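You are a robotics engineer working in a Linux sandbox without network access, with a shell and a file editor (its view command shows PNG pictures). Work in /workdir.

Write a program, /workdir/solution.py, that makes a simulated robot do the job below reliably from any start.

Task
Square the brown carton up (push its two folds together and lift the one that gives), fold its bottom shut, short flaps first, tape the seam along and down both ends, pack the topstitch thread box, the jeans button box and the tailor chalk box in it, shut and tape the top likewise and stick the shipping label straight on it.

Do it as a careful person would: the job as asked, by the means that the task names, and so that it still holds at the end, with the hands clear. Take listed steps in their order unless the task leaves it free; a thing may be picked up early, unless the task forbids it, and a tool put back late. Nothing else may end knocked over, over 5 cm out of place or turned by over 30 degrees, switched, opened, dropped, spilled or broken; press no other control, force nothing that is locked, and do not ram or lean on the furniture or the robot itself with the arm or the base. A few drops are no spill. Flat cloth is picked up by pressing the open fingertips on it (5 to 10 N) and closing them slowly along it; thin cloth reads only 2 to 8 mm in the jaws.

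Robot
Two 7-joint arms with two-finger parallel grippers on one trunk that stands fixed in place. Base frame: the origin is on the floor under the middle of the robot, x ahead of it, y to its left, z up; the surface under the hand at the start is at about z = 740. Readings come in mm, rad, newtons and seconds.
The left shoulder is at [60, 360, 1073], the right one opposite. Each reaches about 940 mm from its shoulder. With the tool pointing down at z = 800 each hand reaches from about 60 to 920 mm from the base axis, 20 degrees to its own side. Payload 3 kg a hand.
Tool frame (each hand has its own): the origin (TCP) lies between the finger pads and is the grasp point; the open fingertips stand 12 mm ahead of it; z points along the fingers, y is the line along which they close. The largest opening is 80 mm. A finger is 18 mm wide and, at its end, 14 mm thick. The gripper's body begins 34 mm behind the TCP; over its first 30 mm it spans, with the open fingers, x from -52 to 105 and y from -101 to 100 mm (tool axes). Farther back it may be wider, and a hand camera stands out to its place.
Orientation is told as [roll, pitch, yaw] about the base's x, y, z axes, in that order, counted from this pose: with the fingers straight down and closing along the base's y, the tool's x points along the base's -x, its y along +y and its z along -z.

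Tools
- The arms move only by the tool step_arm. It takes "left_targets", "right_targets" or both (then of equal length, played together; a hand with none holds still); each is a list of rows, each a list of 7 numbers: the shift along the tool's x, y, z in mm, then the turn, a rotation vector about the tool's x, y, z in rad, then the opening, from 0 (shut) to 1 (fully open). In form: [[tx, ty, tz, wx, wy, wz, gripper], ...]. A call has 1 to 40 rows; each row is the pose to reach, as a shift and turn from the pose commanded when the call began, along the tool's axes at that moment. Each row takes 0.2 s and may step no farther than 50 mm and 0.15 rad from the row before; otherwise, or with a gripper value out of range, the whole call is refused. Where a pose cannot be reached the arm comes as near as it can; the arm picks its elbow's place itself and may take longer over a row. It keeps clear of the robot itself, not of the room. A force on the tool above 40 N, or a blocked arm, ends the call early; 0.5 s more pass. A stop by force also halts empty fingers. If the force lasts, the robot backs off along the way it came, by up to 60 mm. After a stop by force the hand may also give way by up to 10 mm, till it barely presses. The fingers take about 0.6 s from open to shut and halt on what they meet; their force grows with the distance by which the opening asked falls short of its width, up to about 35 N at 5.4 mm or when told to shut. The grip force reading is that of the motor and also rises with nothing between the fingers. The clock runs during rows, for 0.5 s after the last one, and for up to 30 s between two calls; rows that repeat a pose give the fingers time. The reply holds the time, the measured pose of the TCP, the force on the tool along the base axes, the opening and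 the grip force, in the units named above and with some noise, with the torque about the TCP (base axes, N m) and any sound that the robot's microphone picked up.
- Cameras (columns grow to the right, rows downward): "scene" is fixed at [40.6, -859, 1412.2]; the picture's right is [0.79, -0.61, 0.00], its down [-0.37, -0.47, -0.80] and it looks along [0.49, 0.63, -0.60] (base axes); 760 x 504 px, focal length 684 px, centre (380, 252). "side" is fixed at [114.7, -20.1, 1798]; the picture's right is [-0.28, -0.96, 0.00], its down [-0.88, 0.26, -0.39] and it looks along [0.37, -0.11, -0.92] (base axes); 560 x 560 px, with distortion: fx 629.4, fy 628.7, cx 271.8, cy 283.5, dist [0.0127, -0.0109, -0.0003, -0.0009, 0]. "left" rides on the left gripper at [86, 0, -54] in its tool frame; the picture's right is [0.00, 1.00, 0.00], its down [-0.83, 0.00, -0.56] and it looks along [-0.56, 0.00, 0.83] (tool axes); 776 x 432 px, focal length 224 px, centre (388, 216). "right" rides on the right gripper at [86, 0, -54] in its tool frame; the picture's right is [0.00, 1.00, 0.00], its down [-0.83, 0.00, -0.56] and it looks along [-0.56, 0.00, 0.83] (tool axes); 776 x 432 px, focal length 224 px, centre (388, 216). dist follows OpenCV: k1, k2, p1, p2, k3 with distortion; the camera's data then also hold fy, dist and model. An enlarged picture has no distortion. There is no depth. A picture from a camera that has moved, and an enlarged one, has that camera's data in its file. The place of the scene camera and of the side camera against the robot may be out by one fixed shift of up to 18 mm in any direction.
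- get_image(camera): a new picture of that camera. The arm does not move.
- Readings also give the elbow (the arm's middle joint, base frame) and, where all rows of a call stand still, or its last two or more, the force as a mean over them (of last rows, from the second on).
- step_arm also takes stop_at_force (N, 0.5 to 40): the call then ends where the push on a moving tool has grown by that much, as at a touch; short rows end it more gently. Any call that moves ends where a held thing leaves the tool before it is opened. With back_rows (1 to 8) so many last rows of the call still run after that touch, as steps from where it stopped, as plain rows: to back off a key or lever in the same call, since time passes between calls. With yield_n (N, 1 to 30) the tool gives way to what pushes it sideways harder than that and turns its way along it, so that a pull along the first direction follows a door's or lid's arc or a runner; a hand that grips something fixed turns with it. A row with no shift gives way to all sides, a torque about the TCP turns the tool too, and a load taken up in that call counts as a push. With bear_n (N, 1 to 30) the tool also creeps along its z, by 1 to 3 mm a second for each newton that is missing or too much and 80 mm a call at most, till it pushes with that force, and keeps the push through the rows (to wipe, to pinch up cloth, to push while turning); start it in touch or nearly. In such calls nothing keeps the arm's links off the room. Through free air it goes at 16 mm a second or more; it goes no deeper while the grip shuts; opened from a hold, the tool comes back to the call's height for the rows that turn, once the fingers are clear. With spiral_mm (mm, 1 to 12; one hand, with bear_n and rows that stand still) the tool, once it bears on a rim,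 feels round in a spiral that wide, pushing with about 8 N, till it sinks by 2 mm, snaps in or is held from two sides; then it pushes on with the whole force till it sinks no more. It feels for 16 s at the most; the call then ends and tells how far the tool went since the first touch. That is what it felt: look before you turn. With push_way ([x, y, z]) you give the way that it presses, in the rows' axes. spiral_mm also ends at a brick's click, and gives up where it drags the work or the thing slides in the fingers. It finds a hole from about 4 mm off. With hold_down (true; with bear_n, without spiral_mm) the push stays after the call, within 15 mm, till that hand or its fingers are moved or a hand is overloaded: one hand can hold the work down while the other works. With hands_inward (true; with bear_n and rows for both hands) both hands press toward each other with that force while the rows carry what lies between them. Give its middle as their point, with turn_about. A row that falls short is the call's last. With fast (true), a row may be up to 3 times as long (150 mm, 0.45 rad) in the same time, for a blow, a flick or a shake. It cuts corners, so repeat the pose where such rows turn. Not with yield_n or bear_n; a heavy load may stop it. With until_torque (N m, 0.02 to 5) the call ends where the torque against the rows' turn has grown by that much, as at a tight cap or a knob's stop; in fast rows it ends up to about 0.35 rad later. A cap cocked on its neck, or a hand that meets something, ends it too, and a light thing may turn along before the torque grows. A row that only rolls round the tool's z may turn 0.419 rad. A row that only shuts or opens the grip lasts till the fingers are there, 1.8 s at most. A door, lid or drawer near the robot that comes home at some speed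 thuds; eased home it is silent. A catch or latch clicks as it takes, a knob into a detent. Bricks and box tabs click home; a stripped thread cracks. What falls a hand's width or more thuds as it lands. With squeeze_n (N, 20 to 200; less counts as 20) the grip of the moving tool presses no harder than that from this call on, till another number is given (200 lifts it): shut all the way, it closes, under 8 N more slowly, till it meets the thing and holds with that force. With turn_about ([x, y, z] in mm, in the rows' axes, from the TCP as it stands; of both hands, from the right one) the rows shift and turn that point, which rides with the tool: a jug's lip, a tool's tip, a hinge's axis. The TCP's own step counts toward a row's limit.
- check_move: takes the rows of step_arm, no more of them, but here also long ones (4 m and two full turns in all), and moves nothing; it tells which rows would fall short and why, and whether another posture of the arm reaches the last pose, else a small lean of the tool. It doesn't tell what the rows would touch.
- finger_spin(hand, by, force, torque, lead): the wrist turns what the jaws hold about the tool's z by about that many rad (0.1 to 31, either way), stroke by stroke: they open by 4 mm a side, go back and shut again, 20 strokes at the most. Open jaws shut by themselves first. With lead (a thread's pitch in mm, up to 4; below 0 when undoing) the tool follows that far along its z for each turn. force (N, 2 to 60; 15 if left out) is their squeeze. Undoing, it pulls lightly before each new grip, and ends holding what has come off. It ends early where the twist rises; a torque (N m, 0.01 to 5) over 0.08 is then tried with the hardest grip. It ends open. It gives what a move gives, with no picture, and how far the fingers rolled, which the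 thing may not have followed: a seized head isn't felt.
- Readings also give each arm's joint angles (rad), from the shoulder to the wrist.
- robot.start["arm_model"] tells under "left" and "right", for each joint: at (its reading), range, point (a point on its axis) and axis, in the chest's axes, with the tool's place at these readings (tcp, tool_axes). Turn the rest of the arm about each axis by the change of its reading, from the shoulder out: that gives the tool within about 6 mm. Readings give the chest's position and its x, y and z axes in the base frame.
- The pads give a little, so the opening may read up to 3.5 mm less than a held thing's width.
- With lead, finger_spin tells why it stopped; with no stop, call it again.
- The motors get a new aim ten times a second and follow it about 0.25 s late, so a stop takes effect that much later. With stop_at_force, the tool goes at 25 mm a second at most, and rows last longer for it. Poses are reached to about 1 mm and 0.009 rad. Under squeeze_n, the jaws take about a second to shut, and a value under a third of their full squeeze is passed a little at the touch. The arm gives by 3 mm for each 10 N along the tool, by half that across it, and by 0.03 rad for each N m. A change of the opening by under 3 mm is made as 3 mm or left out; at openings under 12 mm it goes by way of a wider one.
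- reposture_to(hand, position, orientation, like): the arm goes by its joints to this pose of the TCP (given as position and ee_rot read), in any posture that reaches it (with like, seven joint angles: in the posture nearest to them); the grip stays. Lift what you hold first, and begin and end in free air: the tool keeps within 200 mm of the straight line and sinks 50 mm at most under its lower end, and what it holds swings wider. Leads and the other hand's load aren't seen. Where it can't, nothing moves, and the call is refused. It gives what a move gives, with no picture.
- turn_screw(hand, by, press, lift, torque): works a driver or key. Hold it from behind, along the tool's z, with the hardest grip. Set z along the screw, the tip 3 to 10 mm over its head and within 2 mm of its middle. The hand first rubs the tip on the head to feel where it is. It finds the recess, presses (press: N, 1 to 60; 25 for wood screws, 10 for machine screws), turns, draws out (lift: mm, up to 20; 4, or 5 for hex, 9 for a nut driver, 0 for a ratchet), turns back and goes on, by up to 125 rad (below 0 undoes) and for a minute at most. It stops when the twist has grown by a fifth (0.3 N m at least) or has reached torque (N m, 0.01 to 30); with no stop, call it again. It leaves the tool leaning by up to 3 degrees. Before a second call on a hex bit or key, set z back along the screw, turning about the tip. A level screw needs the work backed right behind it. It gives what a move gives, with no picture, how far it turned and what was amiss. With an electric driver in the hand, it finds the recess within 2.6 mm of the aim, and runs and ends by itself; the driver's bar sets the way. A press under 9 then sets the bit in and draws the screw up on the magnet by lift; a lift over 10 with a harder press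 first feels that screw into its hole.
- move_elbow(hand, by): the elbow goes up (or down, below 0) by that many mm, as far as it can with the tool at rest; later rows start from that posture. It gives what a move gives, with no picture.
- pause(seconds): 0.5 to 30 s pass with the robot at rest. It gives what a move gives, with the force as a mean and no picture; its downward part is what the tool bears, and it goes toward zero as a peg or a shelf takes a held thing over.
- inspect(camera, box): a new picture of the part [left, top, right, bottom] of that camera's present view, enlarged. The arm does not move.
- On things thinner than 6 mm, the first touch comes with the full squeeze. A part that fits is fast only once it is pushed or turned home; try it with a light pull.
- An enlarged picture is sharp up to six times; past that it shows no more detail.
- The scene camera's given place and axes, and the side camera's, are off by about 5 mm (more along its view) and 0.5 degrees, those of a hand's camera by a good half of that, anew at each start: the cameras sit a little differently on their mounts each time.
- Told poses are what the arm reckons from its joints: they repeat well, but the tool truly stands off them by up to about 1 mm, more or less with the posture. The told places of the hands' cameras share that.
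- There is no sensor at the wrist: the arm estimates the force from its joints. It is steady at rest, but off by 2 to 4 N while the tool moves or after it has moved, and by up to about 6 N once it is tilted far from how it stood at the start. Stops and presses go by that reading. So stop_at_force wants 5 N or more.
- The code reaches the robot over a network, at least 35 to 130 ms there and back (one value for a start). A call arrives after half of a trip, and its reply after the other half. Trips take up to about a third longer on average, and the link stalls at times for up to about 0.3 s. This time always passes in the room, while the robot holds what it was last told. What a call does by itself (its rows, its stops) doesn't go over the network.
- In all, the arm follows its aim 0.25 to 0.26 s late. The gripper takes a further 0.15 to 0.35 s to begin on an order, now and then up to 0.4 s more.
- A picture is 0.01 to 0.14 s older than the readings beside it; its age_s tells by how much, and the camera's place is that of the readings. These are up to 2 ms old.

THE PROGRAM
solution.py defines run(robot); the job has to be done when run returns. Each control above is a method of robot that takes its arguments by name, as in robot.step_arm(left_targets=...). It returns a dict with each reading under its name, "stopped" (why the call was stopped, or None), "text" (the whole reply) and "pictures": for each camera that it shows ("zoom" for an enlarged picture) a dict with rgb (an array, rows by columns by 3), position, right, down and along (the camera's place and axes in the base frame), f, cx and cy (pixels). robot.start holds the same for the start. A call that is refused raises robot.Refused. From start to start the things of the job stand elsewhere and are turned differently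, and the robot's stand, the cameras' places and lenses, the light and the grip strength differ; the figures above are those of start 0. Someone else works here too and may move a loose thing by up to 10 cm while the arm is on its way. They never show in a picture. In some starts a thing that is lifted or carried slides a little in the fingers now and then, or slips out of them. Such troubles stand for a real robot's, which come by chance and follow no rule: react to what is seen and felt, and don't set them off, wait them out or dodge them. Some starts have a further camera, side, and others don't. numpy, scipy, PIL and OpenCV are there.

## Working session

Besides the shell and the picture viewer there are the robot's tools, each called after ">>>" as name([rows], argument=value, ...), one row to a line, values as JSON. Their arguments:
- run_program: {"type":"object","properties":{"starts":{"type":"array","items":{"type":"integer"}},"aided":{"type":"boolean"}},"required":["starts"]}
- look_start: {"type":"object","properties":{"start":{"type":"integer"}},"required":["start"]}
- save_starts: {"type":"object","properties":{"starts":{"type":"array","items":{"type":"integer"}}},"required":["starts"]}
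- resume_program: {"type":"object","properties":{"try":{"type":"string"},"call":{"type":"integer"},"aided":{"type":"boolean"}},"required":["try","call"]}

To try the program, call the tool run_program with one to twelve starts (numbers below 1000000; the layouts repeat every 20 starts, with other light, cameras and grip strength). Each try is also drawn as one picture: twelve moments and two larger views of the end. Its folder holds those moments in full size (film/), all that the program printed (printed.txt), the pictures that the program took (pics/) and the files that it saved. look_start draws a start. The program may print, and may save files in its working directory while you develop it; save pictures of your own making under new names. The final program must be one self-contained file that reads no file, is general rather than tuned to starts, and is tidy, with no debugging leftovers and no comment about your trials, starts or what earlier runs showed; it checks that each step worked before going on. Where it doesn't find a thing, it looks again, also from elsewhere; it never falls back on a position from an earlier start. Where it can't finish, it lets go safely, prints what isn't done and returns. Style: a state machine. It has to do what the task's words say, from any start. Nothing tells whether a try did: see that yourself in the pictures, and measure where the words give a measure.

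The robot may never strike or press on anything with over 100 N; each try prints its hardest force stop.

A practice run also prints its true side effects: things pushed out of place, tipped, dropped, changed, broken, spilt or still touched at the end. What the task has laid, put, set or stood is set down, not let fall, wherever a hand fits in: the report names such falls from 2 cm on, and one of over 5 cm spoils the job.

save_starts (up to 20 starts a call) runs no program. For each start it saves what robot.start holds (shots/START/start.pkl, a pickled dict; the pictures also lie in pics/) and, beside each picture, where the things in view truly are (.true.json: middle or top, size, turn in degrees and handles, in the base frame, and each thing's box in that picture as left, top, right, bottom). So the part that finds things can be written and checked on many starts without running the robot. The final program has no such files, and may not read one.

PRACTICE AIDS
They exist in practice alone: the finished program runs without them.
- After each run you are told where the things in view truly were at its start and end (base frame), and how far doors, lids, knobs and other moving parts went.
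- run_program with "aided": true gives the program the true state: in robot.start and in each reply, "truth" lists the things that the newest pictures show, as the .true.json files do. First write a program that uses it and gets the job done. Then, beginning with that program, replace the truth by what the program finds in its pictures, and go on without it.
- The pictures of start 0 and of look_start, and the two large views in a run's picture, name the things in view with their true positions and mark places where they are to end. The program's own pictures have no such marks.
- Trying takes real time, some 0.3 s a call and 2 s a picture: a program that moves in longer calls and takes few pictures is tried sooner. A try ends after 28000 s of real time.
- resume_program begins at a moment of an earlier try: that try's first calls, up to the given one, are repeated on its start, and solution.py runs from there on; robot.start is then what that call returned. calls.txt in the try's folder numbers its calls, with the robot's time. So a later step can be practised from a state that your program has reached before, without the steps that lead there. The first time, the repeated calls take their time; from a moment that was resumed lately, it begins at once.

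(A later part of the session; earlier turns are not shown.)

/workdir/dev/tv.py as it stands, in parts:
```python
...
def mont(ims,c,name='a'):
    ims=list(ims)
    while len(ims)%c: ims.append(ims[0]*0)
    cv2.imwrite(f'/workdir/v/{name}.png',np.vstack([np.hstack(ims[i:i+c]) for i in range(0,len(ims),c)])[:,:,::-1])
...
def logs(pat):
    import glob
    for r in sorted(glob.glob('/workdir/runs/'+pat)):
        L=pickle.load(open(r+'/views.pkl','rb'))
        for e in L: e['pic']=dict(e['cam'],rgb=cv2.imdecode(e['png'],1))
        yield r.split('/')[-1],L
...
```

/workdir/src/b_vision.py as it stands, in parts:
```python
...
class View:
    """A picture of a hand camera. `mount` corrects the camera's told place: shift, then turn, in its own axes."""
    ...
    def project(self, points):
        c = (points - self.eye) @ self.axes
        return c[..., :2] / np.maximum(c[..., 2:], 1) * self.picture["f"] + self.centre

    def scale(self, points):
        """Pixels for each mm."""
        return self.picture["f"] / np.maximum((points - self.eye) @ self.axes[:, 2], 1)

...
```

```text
truly, parts that move: brown carton back top flap turns from 90 (shut) to 0 (open) degrees: 0 at the start, -1.4 to 2.1 on the way, -1.2 at the end; brown carton back wall turns from 90 (shut) to 0 (open) degrees: 178 at the start, 45.1 to 178 on the way, 92.6 at the end; brown carton front top flap turns from 90 (shut) to 0 (open) degrees: 0 at the start, 0 to 1.8 on the way, 1.8 at the end; brown carton right top flap turns from 90 (shut) to 0 (open) degrees: -0 at the start, -0 to -0 on the way, 0 at the end; brown carton left top flap turns from 90 (shut) to 0 (open) degrees: 0 at the start, 0 to 0.2 on the way, 0.2 at the end; brown carton right wall turns from 90 (shut) to 0 (open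) degrees: 2 at the start, 2 to 134.9 on the way, 87.4 at the end; brown carton left wall turns from 90 (shut) to 0 (open) degrees: 2 at the start, 2 to 134.9 on the way, 87.4 at the end; brown carton back bottom flap turns from 90 (shut) to 0 (open) degrees: 0 at the start, -2.1 to 90.6 on the way, 59.4 at the end
gun [632,-486,-39] taking -1 16
   [550] ['hardest press of base, trunk or arm so far: 43 N']
   [551] ['hardest press of base, trunk or arm so far: 43 N']
   [552] ['hardest press of base, trunk or arm so far: 43 N']
   [553] ['the right forearm leant on something, up to 56 N', 'hardest press of base, trunk or arm so far: 54 N', 'stopped in row 2 (right hand): the arm was blocked (forearm on something outside); the commanded pose is now t']
       [422, 289, 1120, -1, -1, -1] [597, -474, 798, -3, 0, -1]
tape: the arm was stopped
   [555] ['the right forearm leant on something, up to 9 N', 'hardest press of base, trunk or arm so far: 54 N']
   [556] ['the right forearm leant on something, up to 8 N', 'hardest press of base, trunk or arm so far: 54 N']
   [557] ['the right forearm leant on something, up to 8 N', 'hardest press of base, trunk or arm so far: 54 N']
   [558] ['the right forearm leant on something, up to 8 N', 'hardest press of base, trunk or arm so far: 54 N']
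   [559] ['hardest press of base, trunk or arm so far: 54 N']
[559]   [560] ['hardest press of base, trunk or arm so far: 54 N']
   [561] ['hardest press of base, trunk or arm so far: 54 N']
   [562] ['hardest press of base, trunk or arm so far: 54 N']
   [565] ['hardest press of base, trunk or arm so far: 54 N']
   [566] ['hardest press of base, trunk or arm so far: 54 N']
   gun [632,-486,-39] taking -1 16
   [568] ['hardest press of base, trunk or arm so far: 54 N']
   [569] ['hardest press of base, trunk or arm so far: 54 N']
   [570] ['hardest press of base, trunk or arm so far: 54 N']
   [571] ['the right forearm leant on something, up to 42 N', 'hardest press of base, trunk or arm so far: 54 N', 'stopped in row 2 (right hand): the arm was blocked (forearm on something outside); the commanded pose is now t']
       [422, 290, 1121, 2, -1, 2] [597, -475, 797, -1, 1, 0]
Traceback (most recent call last):
  File "solution.py", line 1471, in grip_gun
    if self.arms.go("right", grip, stop_at_force=10):
       ~~~~~~~~~~~~^^^^^^^^^^^^^^^^^^^^^^^^^^^^^^^^^
  File "solution.py", line 808, in go
    return self.move(only(hand, *poses), **options)
           ~~~~~~~~~^^^^^^^^^^^^^^^^^^^^^^^^^^^^^^^
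  File "solution.py", line 802, in move
    raise Setback("the arm was stopped" if reply["stopped"] else "a pose was out of reach")
<run_path>.Setback: the arm was stopped
stopped
END t=1186 calls=572 fails=['tape', 'tape', 'tape', 'tape', 'tape', 'tape', 'tape', 'tape', 'tape', 'tape', 'tape']
```

```bash
cd /workdir
cat > dev/t52.py <<'EOF'
exec(open('/workdir/dev/tv.py').read())
from PIL import Image
ims=[]
for pat in ('085_start62','085_start72'):
    L=next(logs(pat))[1]
    e=[e for e in L if e['hand']=='right' and e['truth'].get('red tape gun',{}).get('tilt')==90 and e['truth']['red tape gun']['centre'][2]==789 and 'red tape gun' in e['seen']][1]
    v=View(e['pic'],e['mount']); u,w=v.project(np.array(e['truth']['red tape gun']['centre'])).astype(int); r=int(190*v.scale(np.array(e['truth']['red tape gun']['centre'])))
    ims.append(cv2.resize(np.pad(e['pic']['rgb'],((r,r),(r,r),(0,0)))[w:w+2*r,u:u+2*r],(340,340)))
im=np.array(Image.open('/workdir/runs/085_start73/fail10.png').convert('RGB')); ims.append(cv2.resize(im[:,128:632],(340,340)))
mont(ims,3)
EOF
python3 dev/t52.py
```

```text
(no output)
```

View /workdir/v/a.png

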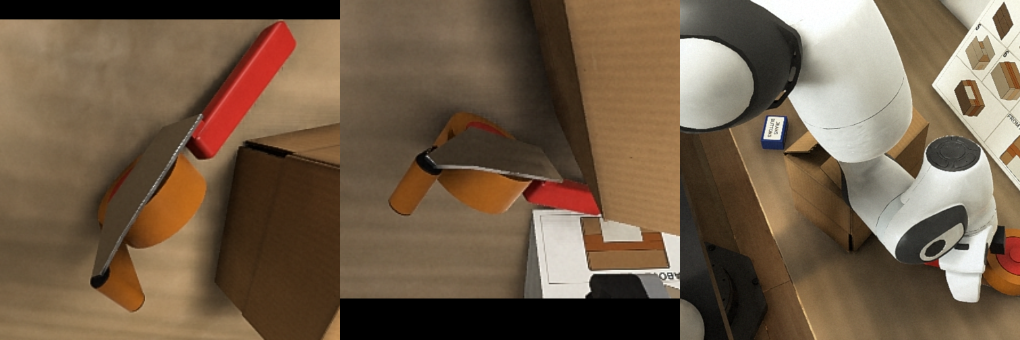

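```bash
cd /workdir; wc -l src/*; ls dev
```

```text
   129 src/a_geom.py
   534 src/b_vision.py
   207 src/c_arms.py
   317 src/d_paths.py
   899 src/e_job.py
   136 src/z_dev.py
  2222 total
build
c1.py
col.py
e1.py
e10.py
e11.py
e12.py
e13.py
e14.py
e15.py
e16.py
e17.py
e18.py
e19.py
e2.py
e20.py
e21.py
e22.py
e23.py
e24.py
e25.py
e26.py
e27.py
e28.py
e29.py
e3.py
e30.py
e31.py
e32.py
e4.py
e5.py
e6.py
e7.py
e8.py
e9.py
flap.py
g1.py
g2.py
g3.py
g4.py
g5.py
g6.py
g7.py
gunf.py
ik1.py
ik2.py
ik3.py
ik4.py
ik5.py
ik6.py
ik7.py
lay.py
lay2.py
lib0.py
mk
mock.py
mock_more.py
mont
ortho.py
rp.py
show.py
sub
t1.py
t10.py
t11.py
t2.py
t20.py
t21.py
t22.py
t23.py
t24.py
t25.py
t26.py
t27.py
t28.py
t29.py
t3.py
t30.py
t31.py
t32.py
t33.py
t34.py
t35.py
t36.py
t37.py
t38.py
t39.py
t4.py
t40.py
t41.py
t42.py
t43.py
t44.py
t45.py
t46.py
t47.py
t48.py
t49.py
t5.py
t50.py
t51.py
t52.py
t6.py
t7.py
t8.py
t9.py
tv.py
x1.py
x2.py
x20.py
x21.py
x3.py
x4.py
x5.py
x6.py
x7.py
x8.py
x9.py
```

```bash
cd /workdir; cat src/e_job.py | head -520
```

```text
# ---------------------------------------------------------------- the job

Load = namedtuple("Load", "name place width")       # a thing in a hand, where it came from, and the grip's width
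FINDERS = {"gun": find_gun, "label": find_label, "flat": find_flat,
           **{name: lambda view, xs, ys, name=name: find_good(view, name, xs, ys) for name in GOODS}}
# Where the cameras look from: the hand, the point on the table from its near right corner, and the azimuth.
STATIONS = (("left", (250, 920), 0), ("right", (250, 330), 0), ("left", (260, 830), -110), ("right", (230, 600), 100),
            ("left", (330, 700), -30), ("right", (330, 450), 45))
VIEWPOINTS = ((60, 55), (85, 52), (48, 46))     # azimuth and elevation for looking with both cameras


def corners(xs, ys, hs=(0, 80)):
    return grid(xs, ys, np.add(hs, TABLE_Z))


class Job:
    """A state machine. Each state looks, does one step and names the next state; most come back to check their work."""

    def __init__(self, robot):
        self.arms = Arms(robot)
        self.cameras = Cameras(self.arms)
        self.table = self.gun_home = self.gun_park = self.squaring_place = self.work_place = None
        self.things = {}                # the last known places of what lies on the table
        self.held = {}                  # for a hand: its load
        self.astray = set()             # what has slipped out and not been set down since
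        self.stance, self.flap_angles = BOTTOM_UP, np.zeros((2, 2))
        self.strips = 0                 # of tape, on the end that is up
        self.packed, self.floor = [], 4.0       # what is in the carton, and how high that reaches
        self.carton_place = self.last_look = self.views = None

    def run(self):
        state, visits = "survey", {}
        while state != "done":
            key = (state, self.stance, len(self.packed))
            visits[key] = visits.get(key, 0) + 1
            if visits[key] > 20:
                print(f"Not done: the step '{state}' kept failing, and the steps after it are left out.")
                state = "return_gun" if self.gun_home and state != "return_gun" else "done"
                continue
            try:
                state = getattr(self, state)()
            except Setback as reason:
                print(f"{state}: {reason}")
                self.let_go()
        self.let_go()

    def let_go(self):
        """Puts down what the hands hold and takes them clear."""
        for step in (self.take_stock, self.back_off, self.put_down, lambda: self.arms.rise(*HANDS)):
            try:
                step()
            except Setback as reason:
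                print(f"letting go: {reason}")

    def take_stock(self):
        """Forgets what has slipped out. A carton in the hand is set down, and any other load is lifted clear."""
        self.arms.sync(*HANDS)
        self.arms.pause()
        for hand, load in list(self.held.items()):
            p = self.arms.aim[hand].p
            if self.arms.width(hand) < load.width / 2:
                del self.held[hand]
                if load.name in self.things:
                    self.things[load.name] = Place(*p[:2], load.place.yaw)
                    self.astray.add(load.name)
            elif load.name == "carton":
                del self.held[hand]
                self.arms.by(hand, Z * (TABLE_Z + 150 - p[2]), speed=25, stop_at_force=6)
            elif load.name == "gun":
                self.arms.by(hand, 100 * Z)
            else:
                self.arms.rise(hand)

    def back_off(self):
        for hand in HANDS:
            p, R, opening = self.arms.aim[hand]
            if p[2] < HIGH - 30 and hand not in self.held:
                self.arms.grip(hand, max(opening, min(80, self.arms.width(hand) + 14)))
                self.arms.go(hand, Pose(p - 50 * R[:, 2] + 15 * Z), speed=60)

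    def put_down(self):
        for hand, load in list(self.held.items()):
            if load.name == "gun":
                self.put_gun(load.place)
            elif load.name in GOODS:
                self.carry_good(load.name, load.place, 0)
                self.set_good(load.name, load.place, self.floor)

    def take(self, hand, name, place, low, high, squeeze=200):
        """Shuts the fingers on a thing that is between `low` and `high` wide."""
        width = self.arms.grip(hand, 0, squeeze_n=squeeze)
        if not low < width < high:
            raise Setback(f"the fingers missed the {name}")
        self.held[hand] = Load(name, place, width)

    def release(self, hand, opening):
        self.arms.grip(hand, opening)
        del self.held[hand]

    def slide(self, hand, name, top, body, room, force):
        """Presses on a thing at the point `top` and slides its body to a place nearby for which `room` tells enough."""
        place, blocks = self.things[name], self.blocks(name)

        def merit(goal):
            route = np.vstack([place.toward(goal, part).world(body) for part in span(0.25, 1, 0.125)])
            x, y, _ = self.table.local(goal.world(top))
            gaps = (clearance(route, blocks) + 5, room(goal), x - 60, y - 60, TABLE_WIDTH - 60 - y, 12)
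            return min(gaps) - 0.02 * goal.distance(place)

        goal = max((Place(place.x + x, place.y + y, place.yaw) for x, y in grid(*[span(-180, 180, 20)] * 2)), key=merit)
        tools = [down(turn) @ rot(Y, lean) for lean in (0, -15, 15) for turn in range(0, 360, 30)
                 if abs(unwound(hand, place.moved(turn=turn))[1]) < TWIST - 20]
        options = [[at(there, Pose(top - 12 * R[:, 2], R, 24)) for there in (place, goal)] for R in tools]
        press, end = max(options, key=lambda poses: min(room_for(hand, poses, blocks), 25))
        self.note("slide", name, np.array(place), np.array(goal), merit(goal), room_for(hand, (press, end), blocks))
        self.make_room(np.vstack([arm_points(hand, pose) for pose in (press, end)]))
        self.arms.travel(hand, press._replace(p=vec(*press.p[:2], HIGH - 40)))
        self.arms.go(hand, shifted(press, 150 * Z), shifted(press, 35 * Z), speed=125)
        self.arms.go(hand, shifted(press, 5 * Z), stop_at_force=8)
        self.arms.go(hand, *[Pose()] * 9, bear_n=force)
        self.arms.by(hand, end.p - press.p, speed=40, bear_n=force)
        self.arms.by(hand, 100 * Z)
        self.things[name] = goal

    # ------------------------------------------------------------ looking

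    def blocks(self, *left_out):
        blocks = [block for name, place in self.things.items() if name not in left_out for block in blocks_of(name, place)]
        if self.carton_place and "carton" not in left_out:
            blocks.append(carton_block(self.carton_place, self.flap_angles, self.stance))
        return blocks

    def view_from(self, hand, point, azimuth):
        """Goes to a station. Gives its view and the part of the table that this covers."""
        target = self.table.moved(*point)
        self.arms.travel(hand, look_pose(target.world((0, 0, 0)), azimuth, 72, 460))
        xs, ys = around(target, 330)
        xs = (self.table.x - 60, xs[1])
        ys = (max(ys[0], self.table.y - 30), min(ys[1], self.table.y + TABLE_WIDTH + 30))
        return self.cameras.view(hand, corners(xs, ys, [0])), xs, ys

    def stand_aside(self, hand):
        self.arms.travel(hand, look_pose(vec(480, 420 * SIDE[hand] - 130, TABLE_Z), 0, 72, 460))

    def search(self, name):
        """Looks for a thing all over the table."""
        for hand in HANDS:
            self.stand_aside(hand)
        for hand, point, azimuth in STATIONS:
            found = FINDERS[name](*self.view_from(hand, point, azimuth))
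            self.stand_aside(hand)
            if found:
                self.things[name] = found.place
                return found.place
        raise Setback(f"the {name} is nowhere to be seen")

    def close_look(self, name, hand, hover):
        """Brings a hand over a thing, to the pose that `hover` gives for its place, till it is seen there. Gives its fit."""
        for _ in range(4):
            place = self.things[name]
            pose = hover(place)
            if name in self.astray or clearance(hand_points(pose), self.blocks()) < 25:
                pose = pose._replace(p=vec(*pose.p[:2], HIGH - 40))
            self.arms.travel(hand, pose)
            xs, ys = around(place, 260)
            found = FINDERS[name](self.cameras.view(hand, corners(xs, ys)), xs, ys)
            self.things[name] = found.place.facing(place.yaw, 180 if name in GOODS else 360) if found else self.search(name)
            if found and self.things[name].near(place, 15, 8):
                return found._replace(place=self.things[name])
        raise Setback(f"the {name} does not stay where it was seen")

    def both_views(self, middle, radius, height, viewpoint):
        """Views of a thing on the table from its near left and its near right. The hand in the other's way goes first."""
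        target, (azimuth, elevation) = middle.world((0, 0, height / 2)), viewpoint
        for hand in sorted(HANDS, key=lambda hand: SIDE[hand] * (self.arms.aim[hand].p[1] - middle.y)):
            self.arms.travel(hand, look_pose(target, -azimuth * SIDE[hand], elevation, 500 - height / 4))
        self.views = [self.cameras.view(hand, corners(*around(middle, radius), (0, height))) for hand in HANDS]
        return self.views

    def remembered(self, look):
        """The result of a look, which is taken anew only if an arm has moved since."""
        if self.last_look is None or self.last_look[:2] != (look, self.arms.moves):
            result = look()
            self.last_look = (look, self.arms.moves, result)
        return self.last_look[2]

    def see_lying(self):
        for _ in range(2):
            for viewpoint, radius in zip(VIEWPOINTS, (230, 320, 320)):
                views = self.both_views(self.things["flat"].moved(50), radius, 130, viewpoint)
                if lying := find_lying(views, self.things["flat"]):
                    self.things["flat"] = lying.place
                    return lying
            self.search("flat")
        raise Setback("the lying carton cannot be made out")

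    def carton_about(self, guess, radius, viewpoint):
        try:
            views = self.both_views(guess, radius, self.stance.top + FLAP, viewpoint)
        except Refusal:
            return None
        return (self.strips and find_sealed(views, guess, self.stance)) or find_carton(views, guess, self.stance)

    def see_carton(self):
        """Looks where the carton was, then around there. If it seems to stand elsewhere, it gets a second look."""
        looks = [((0, 0, 0), 170, VIEWPOINTS[0]), ((0, 0, 0), 280, VIEWPOINTS[1])]
        looks += [(shift, 280, VIEWPOINTS[0]) for shift in ((0, 170, 0), (0, -150, 0), (150, 0, 0), (0, 0, 80))]
        for shift, radius, viewpoint in looks + [((0, 0, 0), 220, VIEWPOINTS[2])]:
            carton = self.carton_about(Place(*np.add(self.carton_place, shift)), radius, viewpoint)
            if carton and not carton.place.facing(self.carton_place.yaw).near(self.carton_place, 60, 25):
                carton = self.carton_about(carton.place, 190, VIEWPOINTS[0])
            if carton:
                self.carton_place, self.flap_angles = carton.place, np.array([carton.short, carton.long])
                return carton
        raise Setback("the standing carton cannot be made out")

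    def tape_is_whole(self, place):
        """Whether the tape covers the seam and runs down both ends. The cameras have just looked at the carton."""
        seam = max(tape_share(view, place, seam_points(self.stance)) for view in self.views)
        self.stand_aside("left")
        tails = []
        for end in (-1, 1):
            points = tail_points(self.stance, end)
            middle = place.world(points.mean(0))
            self.arms.travel("right", look_pose(middle, place.yaw + 90 + 40 * end, 55, 380 - self.stance.top / 2))
            tails.append(tape_share(self.cameras.view("right", middle + grid(*[(-70, 70)] * 3)), place, points))
        self.note("tape", seam * 100, np.array(tails) * 100)
        return seam > 0.92 and min(tails) > 0.8

    # ------------------------------------------------------------ states: getting ready

    def survey(self):
        self.stand_aside("left")
        for x, y, elevation in ((430, -650, 74), (480, -600, 70), (400, -700, 72)):
            if self.table is None:
                self.arms.travel("right", look_pose(vec(x, y, TABLE_Z), 0, elevation, 480))
                self.table = find_table(self.cameras.view("right"))
        if self.table is None:
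            raise Setback("the edges of the table are not to be seen")
        sightings = []
        for count, (hand, point, azimuth) in enumerate(STATIONS):
            if count >= 4 and {each.name for each in sightings if each.fit.score > 0.6} == set(FINDERS):
                break
            if count >= 2:
                self.stand_aside(HANDS[hand == "left"])
            view, xs, ys = self.view_from(hand, point, azimuth)
            fits = {name: find(view, xs, ys) for name, find in FINDERS.items()}
            sightings += [Sighting(hand, name, found) for name, found in fits.items() if found]
            if "leaflet" not in self.things and hand == "right":
                leaflet = find_leaflet(self.cameras.view(hand), (self.table.x + 280, self.table.x + 640),
                                       (self.table.y + 50, self.table.y + TABLE_WIDTH - 50))
                self.things.update({"leaflet": leaflet} if leaflet else {})
        if missing := set(FINDERS) - {each.name for each in sightings}:
            raise Setback(f"not found: {', '.join(missing)}")
        sightings = sum((agreeing([each for each in sightings if each.name == name]) for name in FINDERS), [])
        pads = {hand: find_pads(picture, pose.p, pose.R) for hand, (picture, pose) in self.cameras.first.items()}
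        self.cameras.mounts, places = calibrate(sightings, pads)
        self.things.update(places)
        return "park_gun"

    def park_gun(self):
        """The gun lies too near the carton for the right hand to work; it waits at the end of the table."""
        places = [Place(self.table.x + x, max(self.table.y + y, -790), 5) for x, y in grid(span(180, 330, 15), (105, 125))]
        self.gun_park, _ = roomiest(places, GUN_ROOM, self.blocks("gun"),
                                    lambda place: 0.05 * place.distance(Place(500, -800, 0)))
        self.move_gun(self.gun_park)
        return "place_flat"

    # ------------------------------------------------------------ handling the gun

    def see_gun(self):
        def hover(place):
            place, twist = unwound("right", place)
            return at(place.moved(turn=np.clip(twist, -TWIST, TWIST) - twist), Pose(vec(-48, 0, 170), down(0), 80))

        return self.close_look("gun", "right", hover)

    def grip_gun(self, place, grip, squeeze):
        if "gun" in self.astray:
            self.arms.travel("right", Pose(vec(*grip.p[:2], HIGH - 40), grip.R, 80))
        self.arms.go("right", shifted(grip, 50 * Z)._replace(opening=44), speed=150)
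        if self.arms.go("right", grip, stop_at_force=10):
            raise Setback("the fingers came down on something")
        self.take("right", "gun", place, 18, 26, squeeze)

    def room_for_gun(self, place, side):
        """The room for handling a fallen gun here. It has to be able to turn, if only past the tall leaflet."""
        need, poses = gun_handling(place, side)
        near = self.blocks("gun") if need == "slewing" else self.blocks("gun", "carton", "label", "flat", *GOODS)
        turning = place.world(np.insert(circle(0, 0, 150), 2, 20, 1))
        return min(room_for("right", poses[::2] + poses[-1:], self.blocks("gun")), clearance(turning, near))

    def take_gun(self):
        """Lifts the gun a little and tells from where. One that has fallen is first slid free and turned as it needs."""
        for attempt in range(7):
            found = self.remembered(self.see_gun)
            place, side = unwound("right", found.place)[0], 1 if found.extras else -1
            need, poses = gun_handling(place, side)
            self.note("gun", np.array(place), need, side, self.room_for_gun(place, side))
            if "gun" in self.astray and attempt < 4 and self.room_for_gun(place, side) < 5:
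                self.slide("right", "gun", vec(35, -5 * side, 55), gun_outline(side),
                           lambda goal: self.room_for_gun(goal, side), 10)
            elif need == "slewing":
                self.turn_gun_round(place, poses)
            elif need == "raising":
                self.turn_gun_up(place, poses)
            else:
                self.grip_gun(place, poses[0], 200)
                self.gun_home = self.gun_home or place
                self.arms.by("right", 45 * Z, speed=100)
                return place
        raise Setback("the gun does not come to lie right")

    def turn_gun_round(self, place, poses):
        """Slews the gun on the table, with the hand the other way round."""
        self.grip_gun(place, poses[0], 200)
        try:
            self.arms.go("right", *(shifted(pose, 4 * Z) for pose in poses), poses[-1], speed=60, spin=20)
        finally:
            del self.held["right"]
        self.arms.grip("right", 44)
        self.things["gun"] = place.moved(turn=np.degrees(rotvec(poses[-1].R @ poses[0].R.T)[2]))

    def turn_gun_up(self, place, raising):
        """Raises the gun by the end of its handle till it hangs, and lays it down on its other side."""
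        goal = Place(max(self.table.x + 170, 470), max(self.table.y + 170, -620), -35)
        start, end = raising[-1], at(goal, gun_raised(-1, 76))
        carrying = [Pose(start.p + part * (end.p - start.p), rot(Z, yaw) @ rot(Y, 66 * part - 30) @ down(0))
                    for part, yaw in zip(np.linspace(0, 1, 5), np.linspace(place.yaw, goal.yaw + 180, 5))]
        self.grip_gun(place, raising[0], 20)
        under = np.vstack([Place(*pose.p[:2], 0).world(footprint(-80, 80, -80, 80)) for pose in carrying])
        lift = passing_height(under, self.blocks("gun"))
        try:
            self.arms.go("right", *raising, speed=100, spin=20)
            self.arms.go("right", *(shifted(pose, lift * Z) for pose in carrying), shifted(end, 35 * Z), speed=100, spin=30)
            self.arms.by("right", -65 * Z, speed=25, stop_at_force=6)
            angle = np.degrees(np.arcsin(min(0.96, (self.arms.aim["right"].p[2] - TABLE_Z) / GUN_SWING)))
            self.arms.go("right", *(at(goal, gun_raised(-1, each)) for each in span(angle - 6, 7, 8)), speed=80, spin=20)
        finally:
            del self.held["right"]
        self.arms.grip("right", 44)
        self.things["gun"] = goal

    def move_gun(self, goal):
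        start = self.take_gun()
        route = [start.toward(goal, part) for part in np.linspace(0, 1, 9)]
        height = passing_height(np.vstack([place.world(GUN_ROOM) for place in route]), self.blocks("gun", "leaflet"))
        self.arms.go("right", *(at(place, shifted(GUN_GRIP, height * Z)) for place in route), speed=150, spin=23)
        self.put_gun(goal)

    def put_gun(self, place):
        height = self.arms.aim["right"].p[2] - TABLE_Z - GUN_GRIP.p[2]
        self.arms.go("right", *(at(place, shifted(GUN_GRIP, h * Z)) for h in (height, 15)), speed=150, spin=23)
        self.arms.go("right", at(place, shifted(GUN_GRIP, -5 * Z)), speed=25, stop_at_force=6)
        self.release("right", 44)
        self.things["gun"] = place
        if place.near(self.gun_park, 15, 8):
            self.astray.discard("gun")
        self.arms.rise("right")

    # ------------------------------------------------------------ states: setting the carton up

    def fit_for_squaring(self, place):
        on_table = place.world(grid((-110, 260), [-50], [0]))[:, 0].min() > self.table.x + 25
        pinch = at(place, tube_pinch(90, 35))
        return on_table and wrist_room(pinch) > 230 and 400 < place.x < 630 and place.y < -95 and abs(place.yaw + 90) < 21

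    def place_flat(self):
        flat, room = self.remembered(self.see_lying).place, squaring_room()
        self.squaring_place = flat
        if self.fit_for_squaring(flat) and clearance(flat.world(room), self.blocks("flat")) > 9:
            return "square_up"
        places = list(filter(self.fit_for_squaring,
                             map(Place._make, grid(span(420, 610, 10), span(-300, -110, 10), span(-105, -75, 5)))))

        def cost(place):
            return 0.05 * place.distance(Place(485, -190, 0)) + 0.15 * abs(place.yaw + 90) + 0.01 * place.distance(flat)

        gaps = np.array([min(clearance(place.world(room), self.blocks("flat", *GOODS)), 14) for place in places])
        places = [place for place, gap in zip(places, gaps) if gap > gaps.max() - 2]
        goal, _ = roomiest(places, room, self.blocks("flat"), cost)
        for name in GOODS:
            if clearance(goal.world(room), blocks_of(name, self.things[name])) < 9:
                self.stand_aside("right")
                self.see_good(name)
                self.slide_good(name, goal.world(room))
                self.see_good(name)
                return "place_flat"
        if flat.near(goal, 6, 2):
            return "square_up"
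        self.drag_flat(flat, goal.facing(flat.yaw, 360))
        return "place_flat"

    def drag_flat(self, start, goal):
        """Presses on the flat carton with both hands and slides it, by way of a place where it has room to turn."""
        start, goal = start.moved(75), goal.moved(75)
        points = np.vstack([FLAT_FOOTPRINT, swept([flat_press(180)])]) - 75 * X

        def merit(via):
            route = [a.toward(b, part) for a, b in ((start, via), (via, goal)) for part in (0.25, 0.5, 0.75, 1)]
            gap = min(clearance(place.world(points), self.blocks("flat")) for place in route)
            return min(gap, 15) - 0.05 * (via.distance(start) + via.distance(goal)) - 0.01 * via.distance(middle)

        middle = start.toward(goal, 0.5)
        vias = [Place(middle.x + x, middle.y + y, middle.yaw) for x, y in grid(span(-100, 100, 20), span(-100, 100, 20))]
        route = [start, max((via for via in vias if via.x > self.table.x + 60), key=merit), goal]
        for places in ([route] if abs(goal.yaw - start.yaw) < 55 else [route[:2], route[1:]]):
            press = flat_press(90 - (places[0].yaw + places[-1].yaw) / 2)

            def both(place, up):
                return placed([{hand: shifted(pose, up * Z) for hand, pose in press.items()}], place.moved(-75))

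            self.arms.move(both(places[0], 150) + both(places[0], 9))
            self.arms.move(both(places[0], 9) * 9, bear_n=8)
            depth = np.mean([self.arms.aim[hand].p[2] for hand in HANDS]) - TABLE_Z - 24
            self.note("pressed", depth, self.arms.force("left"), self.arms.force("right"))
            ways = [way for a, b in zip(places, places[1:]) for part in (0.25, 0.5, 0.75, 1)
                    for way in both(a.toward(b, part), depth)]
            self.arms.move(ways, speed=50, spin=14, bear_n=8)
            self.arms.move(both(places[-1], 150))
            self.things["flat"] = places[-1].moved(-75)

    def square_up(self):
        place, angle, _ = self.remembered(self.see_lying)
        if angle > 85:
            return "stand_up"
        if angle < 10 and not place.near(self.squaring_place, 8, 3):
            return "place_flat"
        stop, pusher, out = fold_stop(angle), fold_pusher(angle), vec(cos(angle), 0, sin(angle))
        ways = [{"left": shifted(stop, vec(-5 - back * (9 + angle), 0, up)), "right": shifted(pusher, 11 * out + up * Z)}
                for back, up in ((1, 150), (0.3, 25), (0, 0))]
        self.arms.move(placed(ways[:2], place))
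        self.arms.sync(*HANDS)
        if self.arms.move(placed(ways[2:], place), stop_at_force=10):
            raise Setback("the fingers came down on something")
        self.arms.move(placed(only("left", stop), place), speed=25)
        if angle > 10:
            self.arms.move(placed(only("right", pusher), place), speed=15)
        elif not self.arms.move(placed(only("right", shifted(pusher, -16 * X)), place), speed=10, stop_at_force=6):
            raise Setback("the folds were not felt")
        touch = place.local(self.arms.aim["right"].p)
        rising = [a for a in (2.8, 5.5, 7, 12, 18, 25, 35) if a > angle]
        self.arms.move(placed(lift_fold(touch, angle, rising), place), speed=18)
        self.note("35", self.arms.force("left"), self.arms.force("right"))
        if self.arms.force("right") @ place.axes[:, 0] > 24:
            self.arms.move(placed(lift_fold(touch, angle, rising[::-1] + [angle]), place), speed=25)
            raise Setback("the fold did not give")
        rising = [a for a in span(42, 84, 7) if a > angle] or [84]
        self.arms.move(placed(lift_fold(touch, angle, rising), place), speed=22, spin=14)
        self.note("84", self.arms.force("left"), self.arms.force("right"))
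        self.arms.by("left", place.axes @ vec(-25, 0, 30), speed=25)
        self.arms.by("left", place.axes @ vec(-130, 0, 230))
        # The creases spring back by half, so the walls are pressed as far past square as they will go.
        corner = place.local(self.arms.aim["right"].p)
        self.arms.move(placed(bend_over(corner, 87, span(90, 125, 5)), place), speed=28)
        self.arms.move(placed(bend_over(corner, 87, span(130, 148, 6)), place), speed=18, stop_at_force=22)
        self.arms.pause(CREASE_TIME)
        self.note("bent", self.arms.force("right"), self.flaps())
        self.arms.move(placed(bend_over(place.local(self.arms.aim["right"].p), 135, span(130, 95, 7)), place), speed=35)
        self.arms.by("right", 30 * Z, speed=30)
        return "square_up"

    def choose_work_place(self):
        """Where the standing carton has room for being turned, taped and, bottom up, turned over."""
        places = [place for place in map(Place._make, grid(span(400, 610, 10), span(-340, -180, 10), span(ALONG, 45, 4.5)))
                  if place.x > self.table.x + 95 and suits_arms(place, self.stance)]
        if self.stance == UPRIGHT:
            gun_and_hand = self.gun_home.world(GUN_ROOM)
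            places = [place for place in places
                      if clearance(gun_and_hand, [Block(place, LENGTH + 5, WIDTH + 5, UPRIGHT.top)]) > 20] or places
        self.work_place, _ = roomiest(places, taping_room(self.stance), self.blocks("carton", "flat"),
                                      lambda place: 0.08 * place.distance(Place(500, -275, 0)) + 0.3 * (place.yaw - ALONG))

    def stand_up(self):
        """Takes the open carton by a bottom flap and stands it on its top flaps."""
        self.choose_work_place()
        place, angle, _ = self.remembered(self.see_lying)
        if angle <= 85:
            return "square_up"
        pinches = [at(place, tube_pinch(angle, slant)) for slant in (15, 25, 35)]
        pinch = next((pose for pose in pinches if wrist_room(pose) > 240), pinches[-1])
        self.stand_aside("right")
        self.arms.go("left", shifted(pinch, 140 * Z - 50 * pinch.R[:, 2]), shifted(pinch, -45 * pinch.R[:, 2]))
        self.arms.go("left", pinch, speed=50)
        self.take("left", "carton", place, 1, 10)
        goal = self.work_place._replace(yaw=ACROSS)
        middle = vec(WIDTH / 2 * cos(angle), 0, 1 + WIDTH / 2 * sin(angle))
        arm, R = place.local(pinch.p) - middle, place.axes.T @ pinch.R
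        poses = []
        for part, pitch, h in ((0, 0, 103), (0.1, 15, 135), (0.3, 30, 165), (0.6, 60, 178), (0.8, 90, 170), (1, 90, 170),
                               (1, 90, 136)):
            there = place.moved(middle[0]).toward(goal, part)
            poses.append(Pose(there.world(h * Z + rot(X, -pitch) @ arm), there.axes @ rot(X, -pitch) @ R))
        self.arms.go("left", *poses, speed=80, spin=23)
        self.arms.by("left", -22 * Z, speed=25, stop_at_force=6)
        self.release("left", 40)
        self.carton_place = goal
        del self.things["flat"]
        return "short_flaps"

    # ------------------------------------------------------------ moving the standing carton

    def bring(self, carton, goal):
        (self.bring_by_corners if min(carton.long) > 35 else self.bring_by_flap)(carton, goal)
        self.carton_place = goal

    def bring_by_corners(self, carton, goal):
        """Slides the carton, caged between the open fingers of both hands."""
        start = carton.place.facing(goal.yaw)
        for hand, pose in placed([corner_way(self.stance, 130, 15)], start)[0].items():
            self.arms.travel(hand, pose)
        self.arms.move(placed([corner_way(self.stance, 65, 15)], start), speed=100)
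        if self.arms.move(placed([corner_way(self.stance, 0, 15)], start), stop_at_force=8):
            raise Setback("the fingers came down on the carton")
        self.arms.move(placed([corner_way(self.stance)], start), speed=20)
        self.arms.move([placed([corner_way(self.stance)], start.toward(goal, part))[0] for part in np.linspace(0, 1, 7)[1:]],
                       speed=45, spin=14)
        self.arms.move(placed([corner_way(self.stance, 0, 15), corner_way(self.stance, 110, 25)], goal), speed=75)
```

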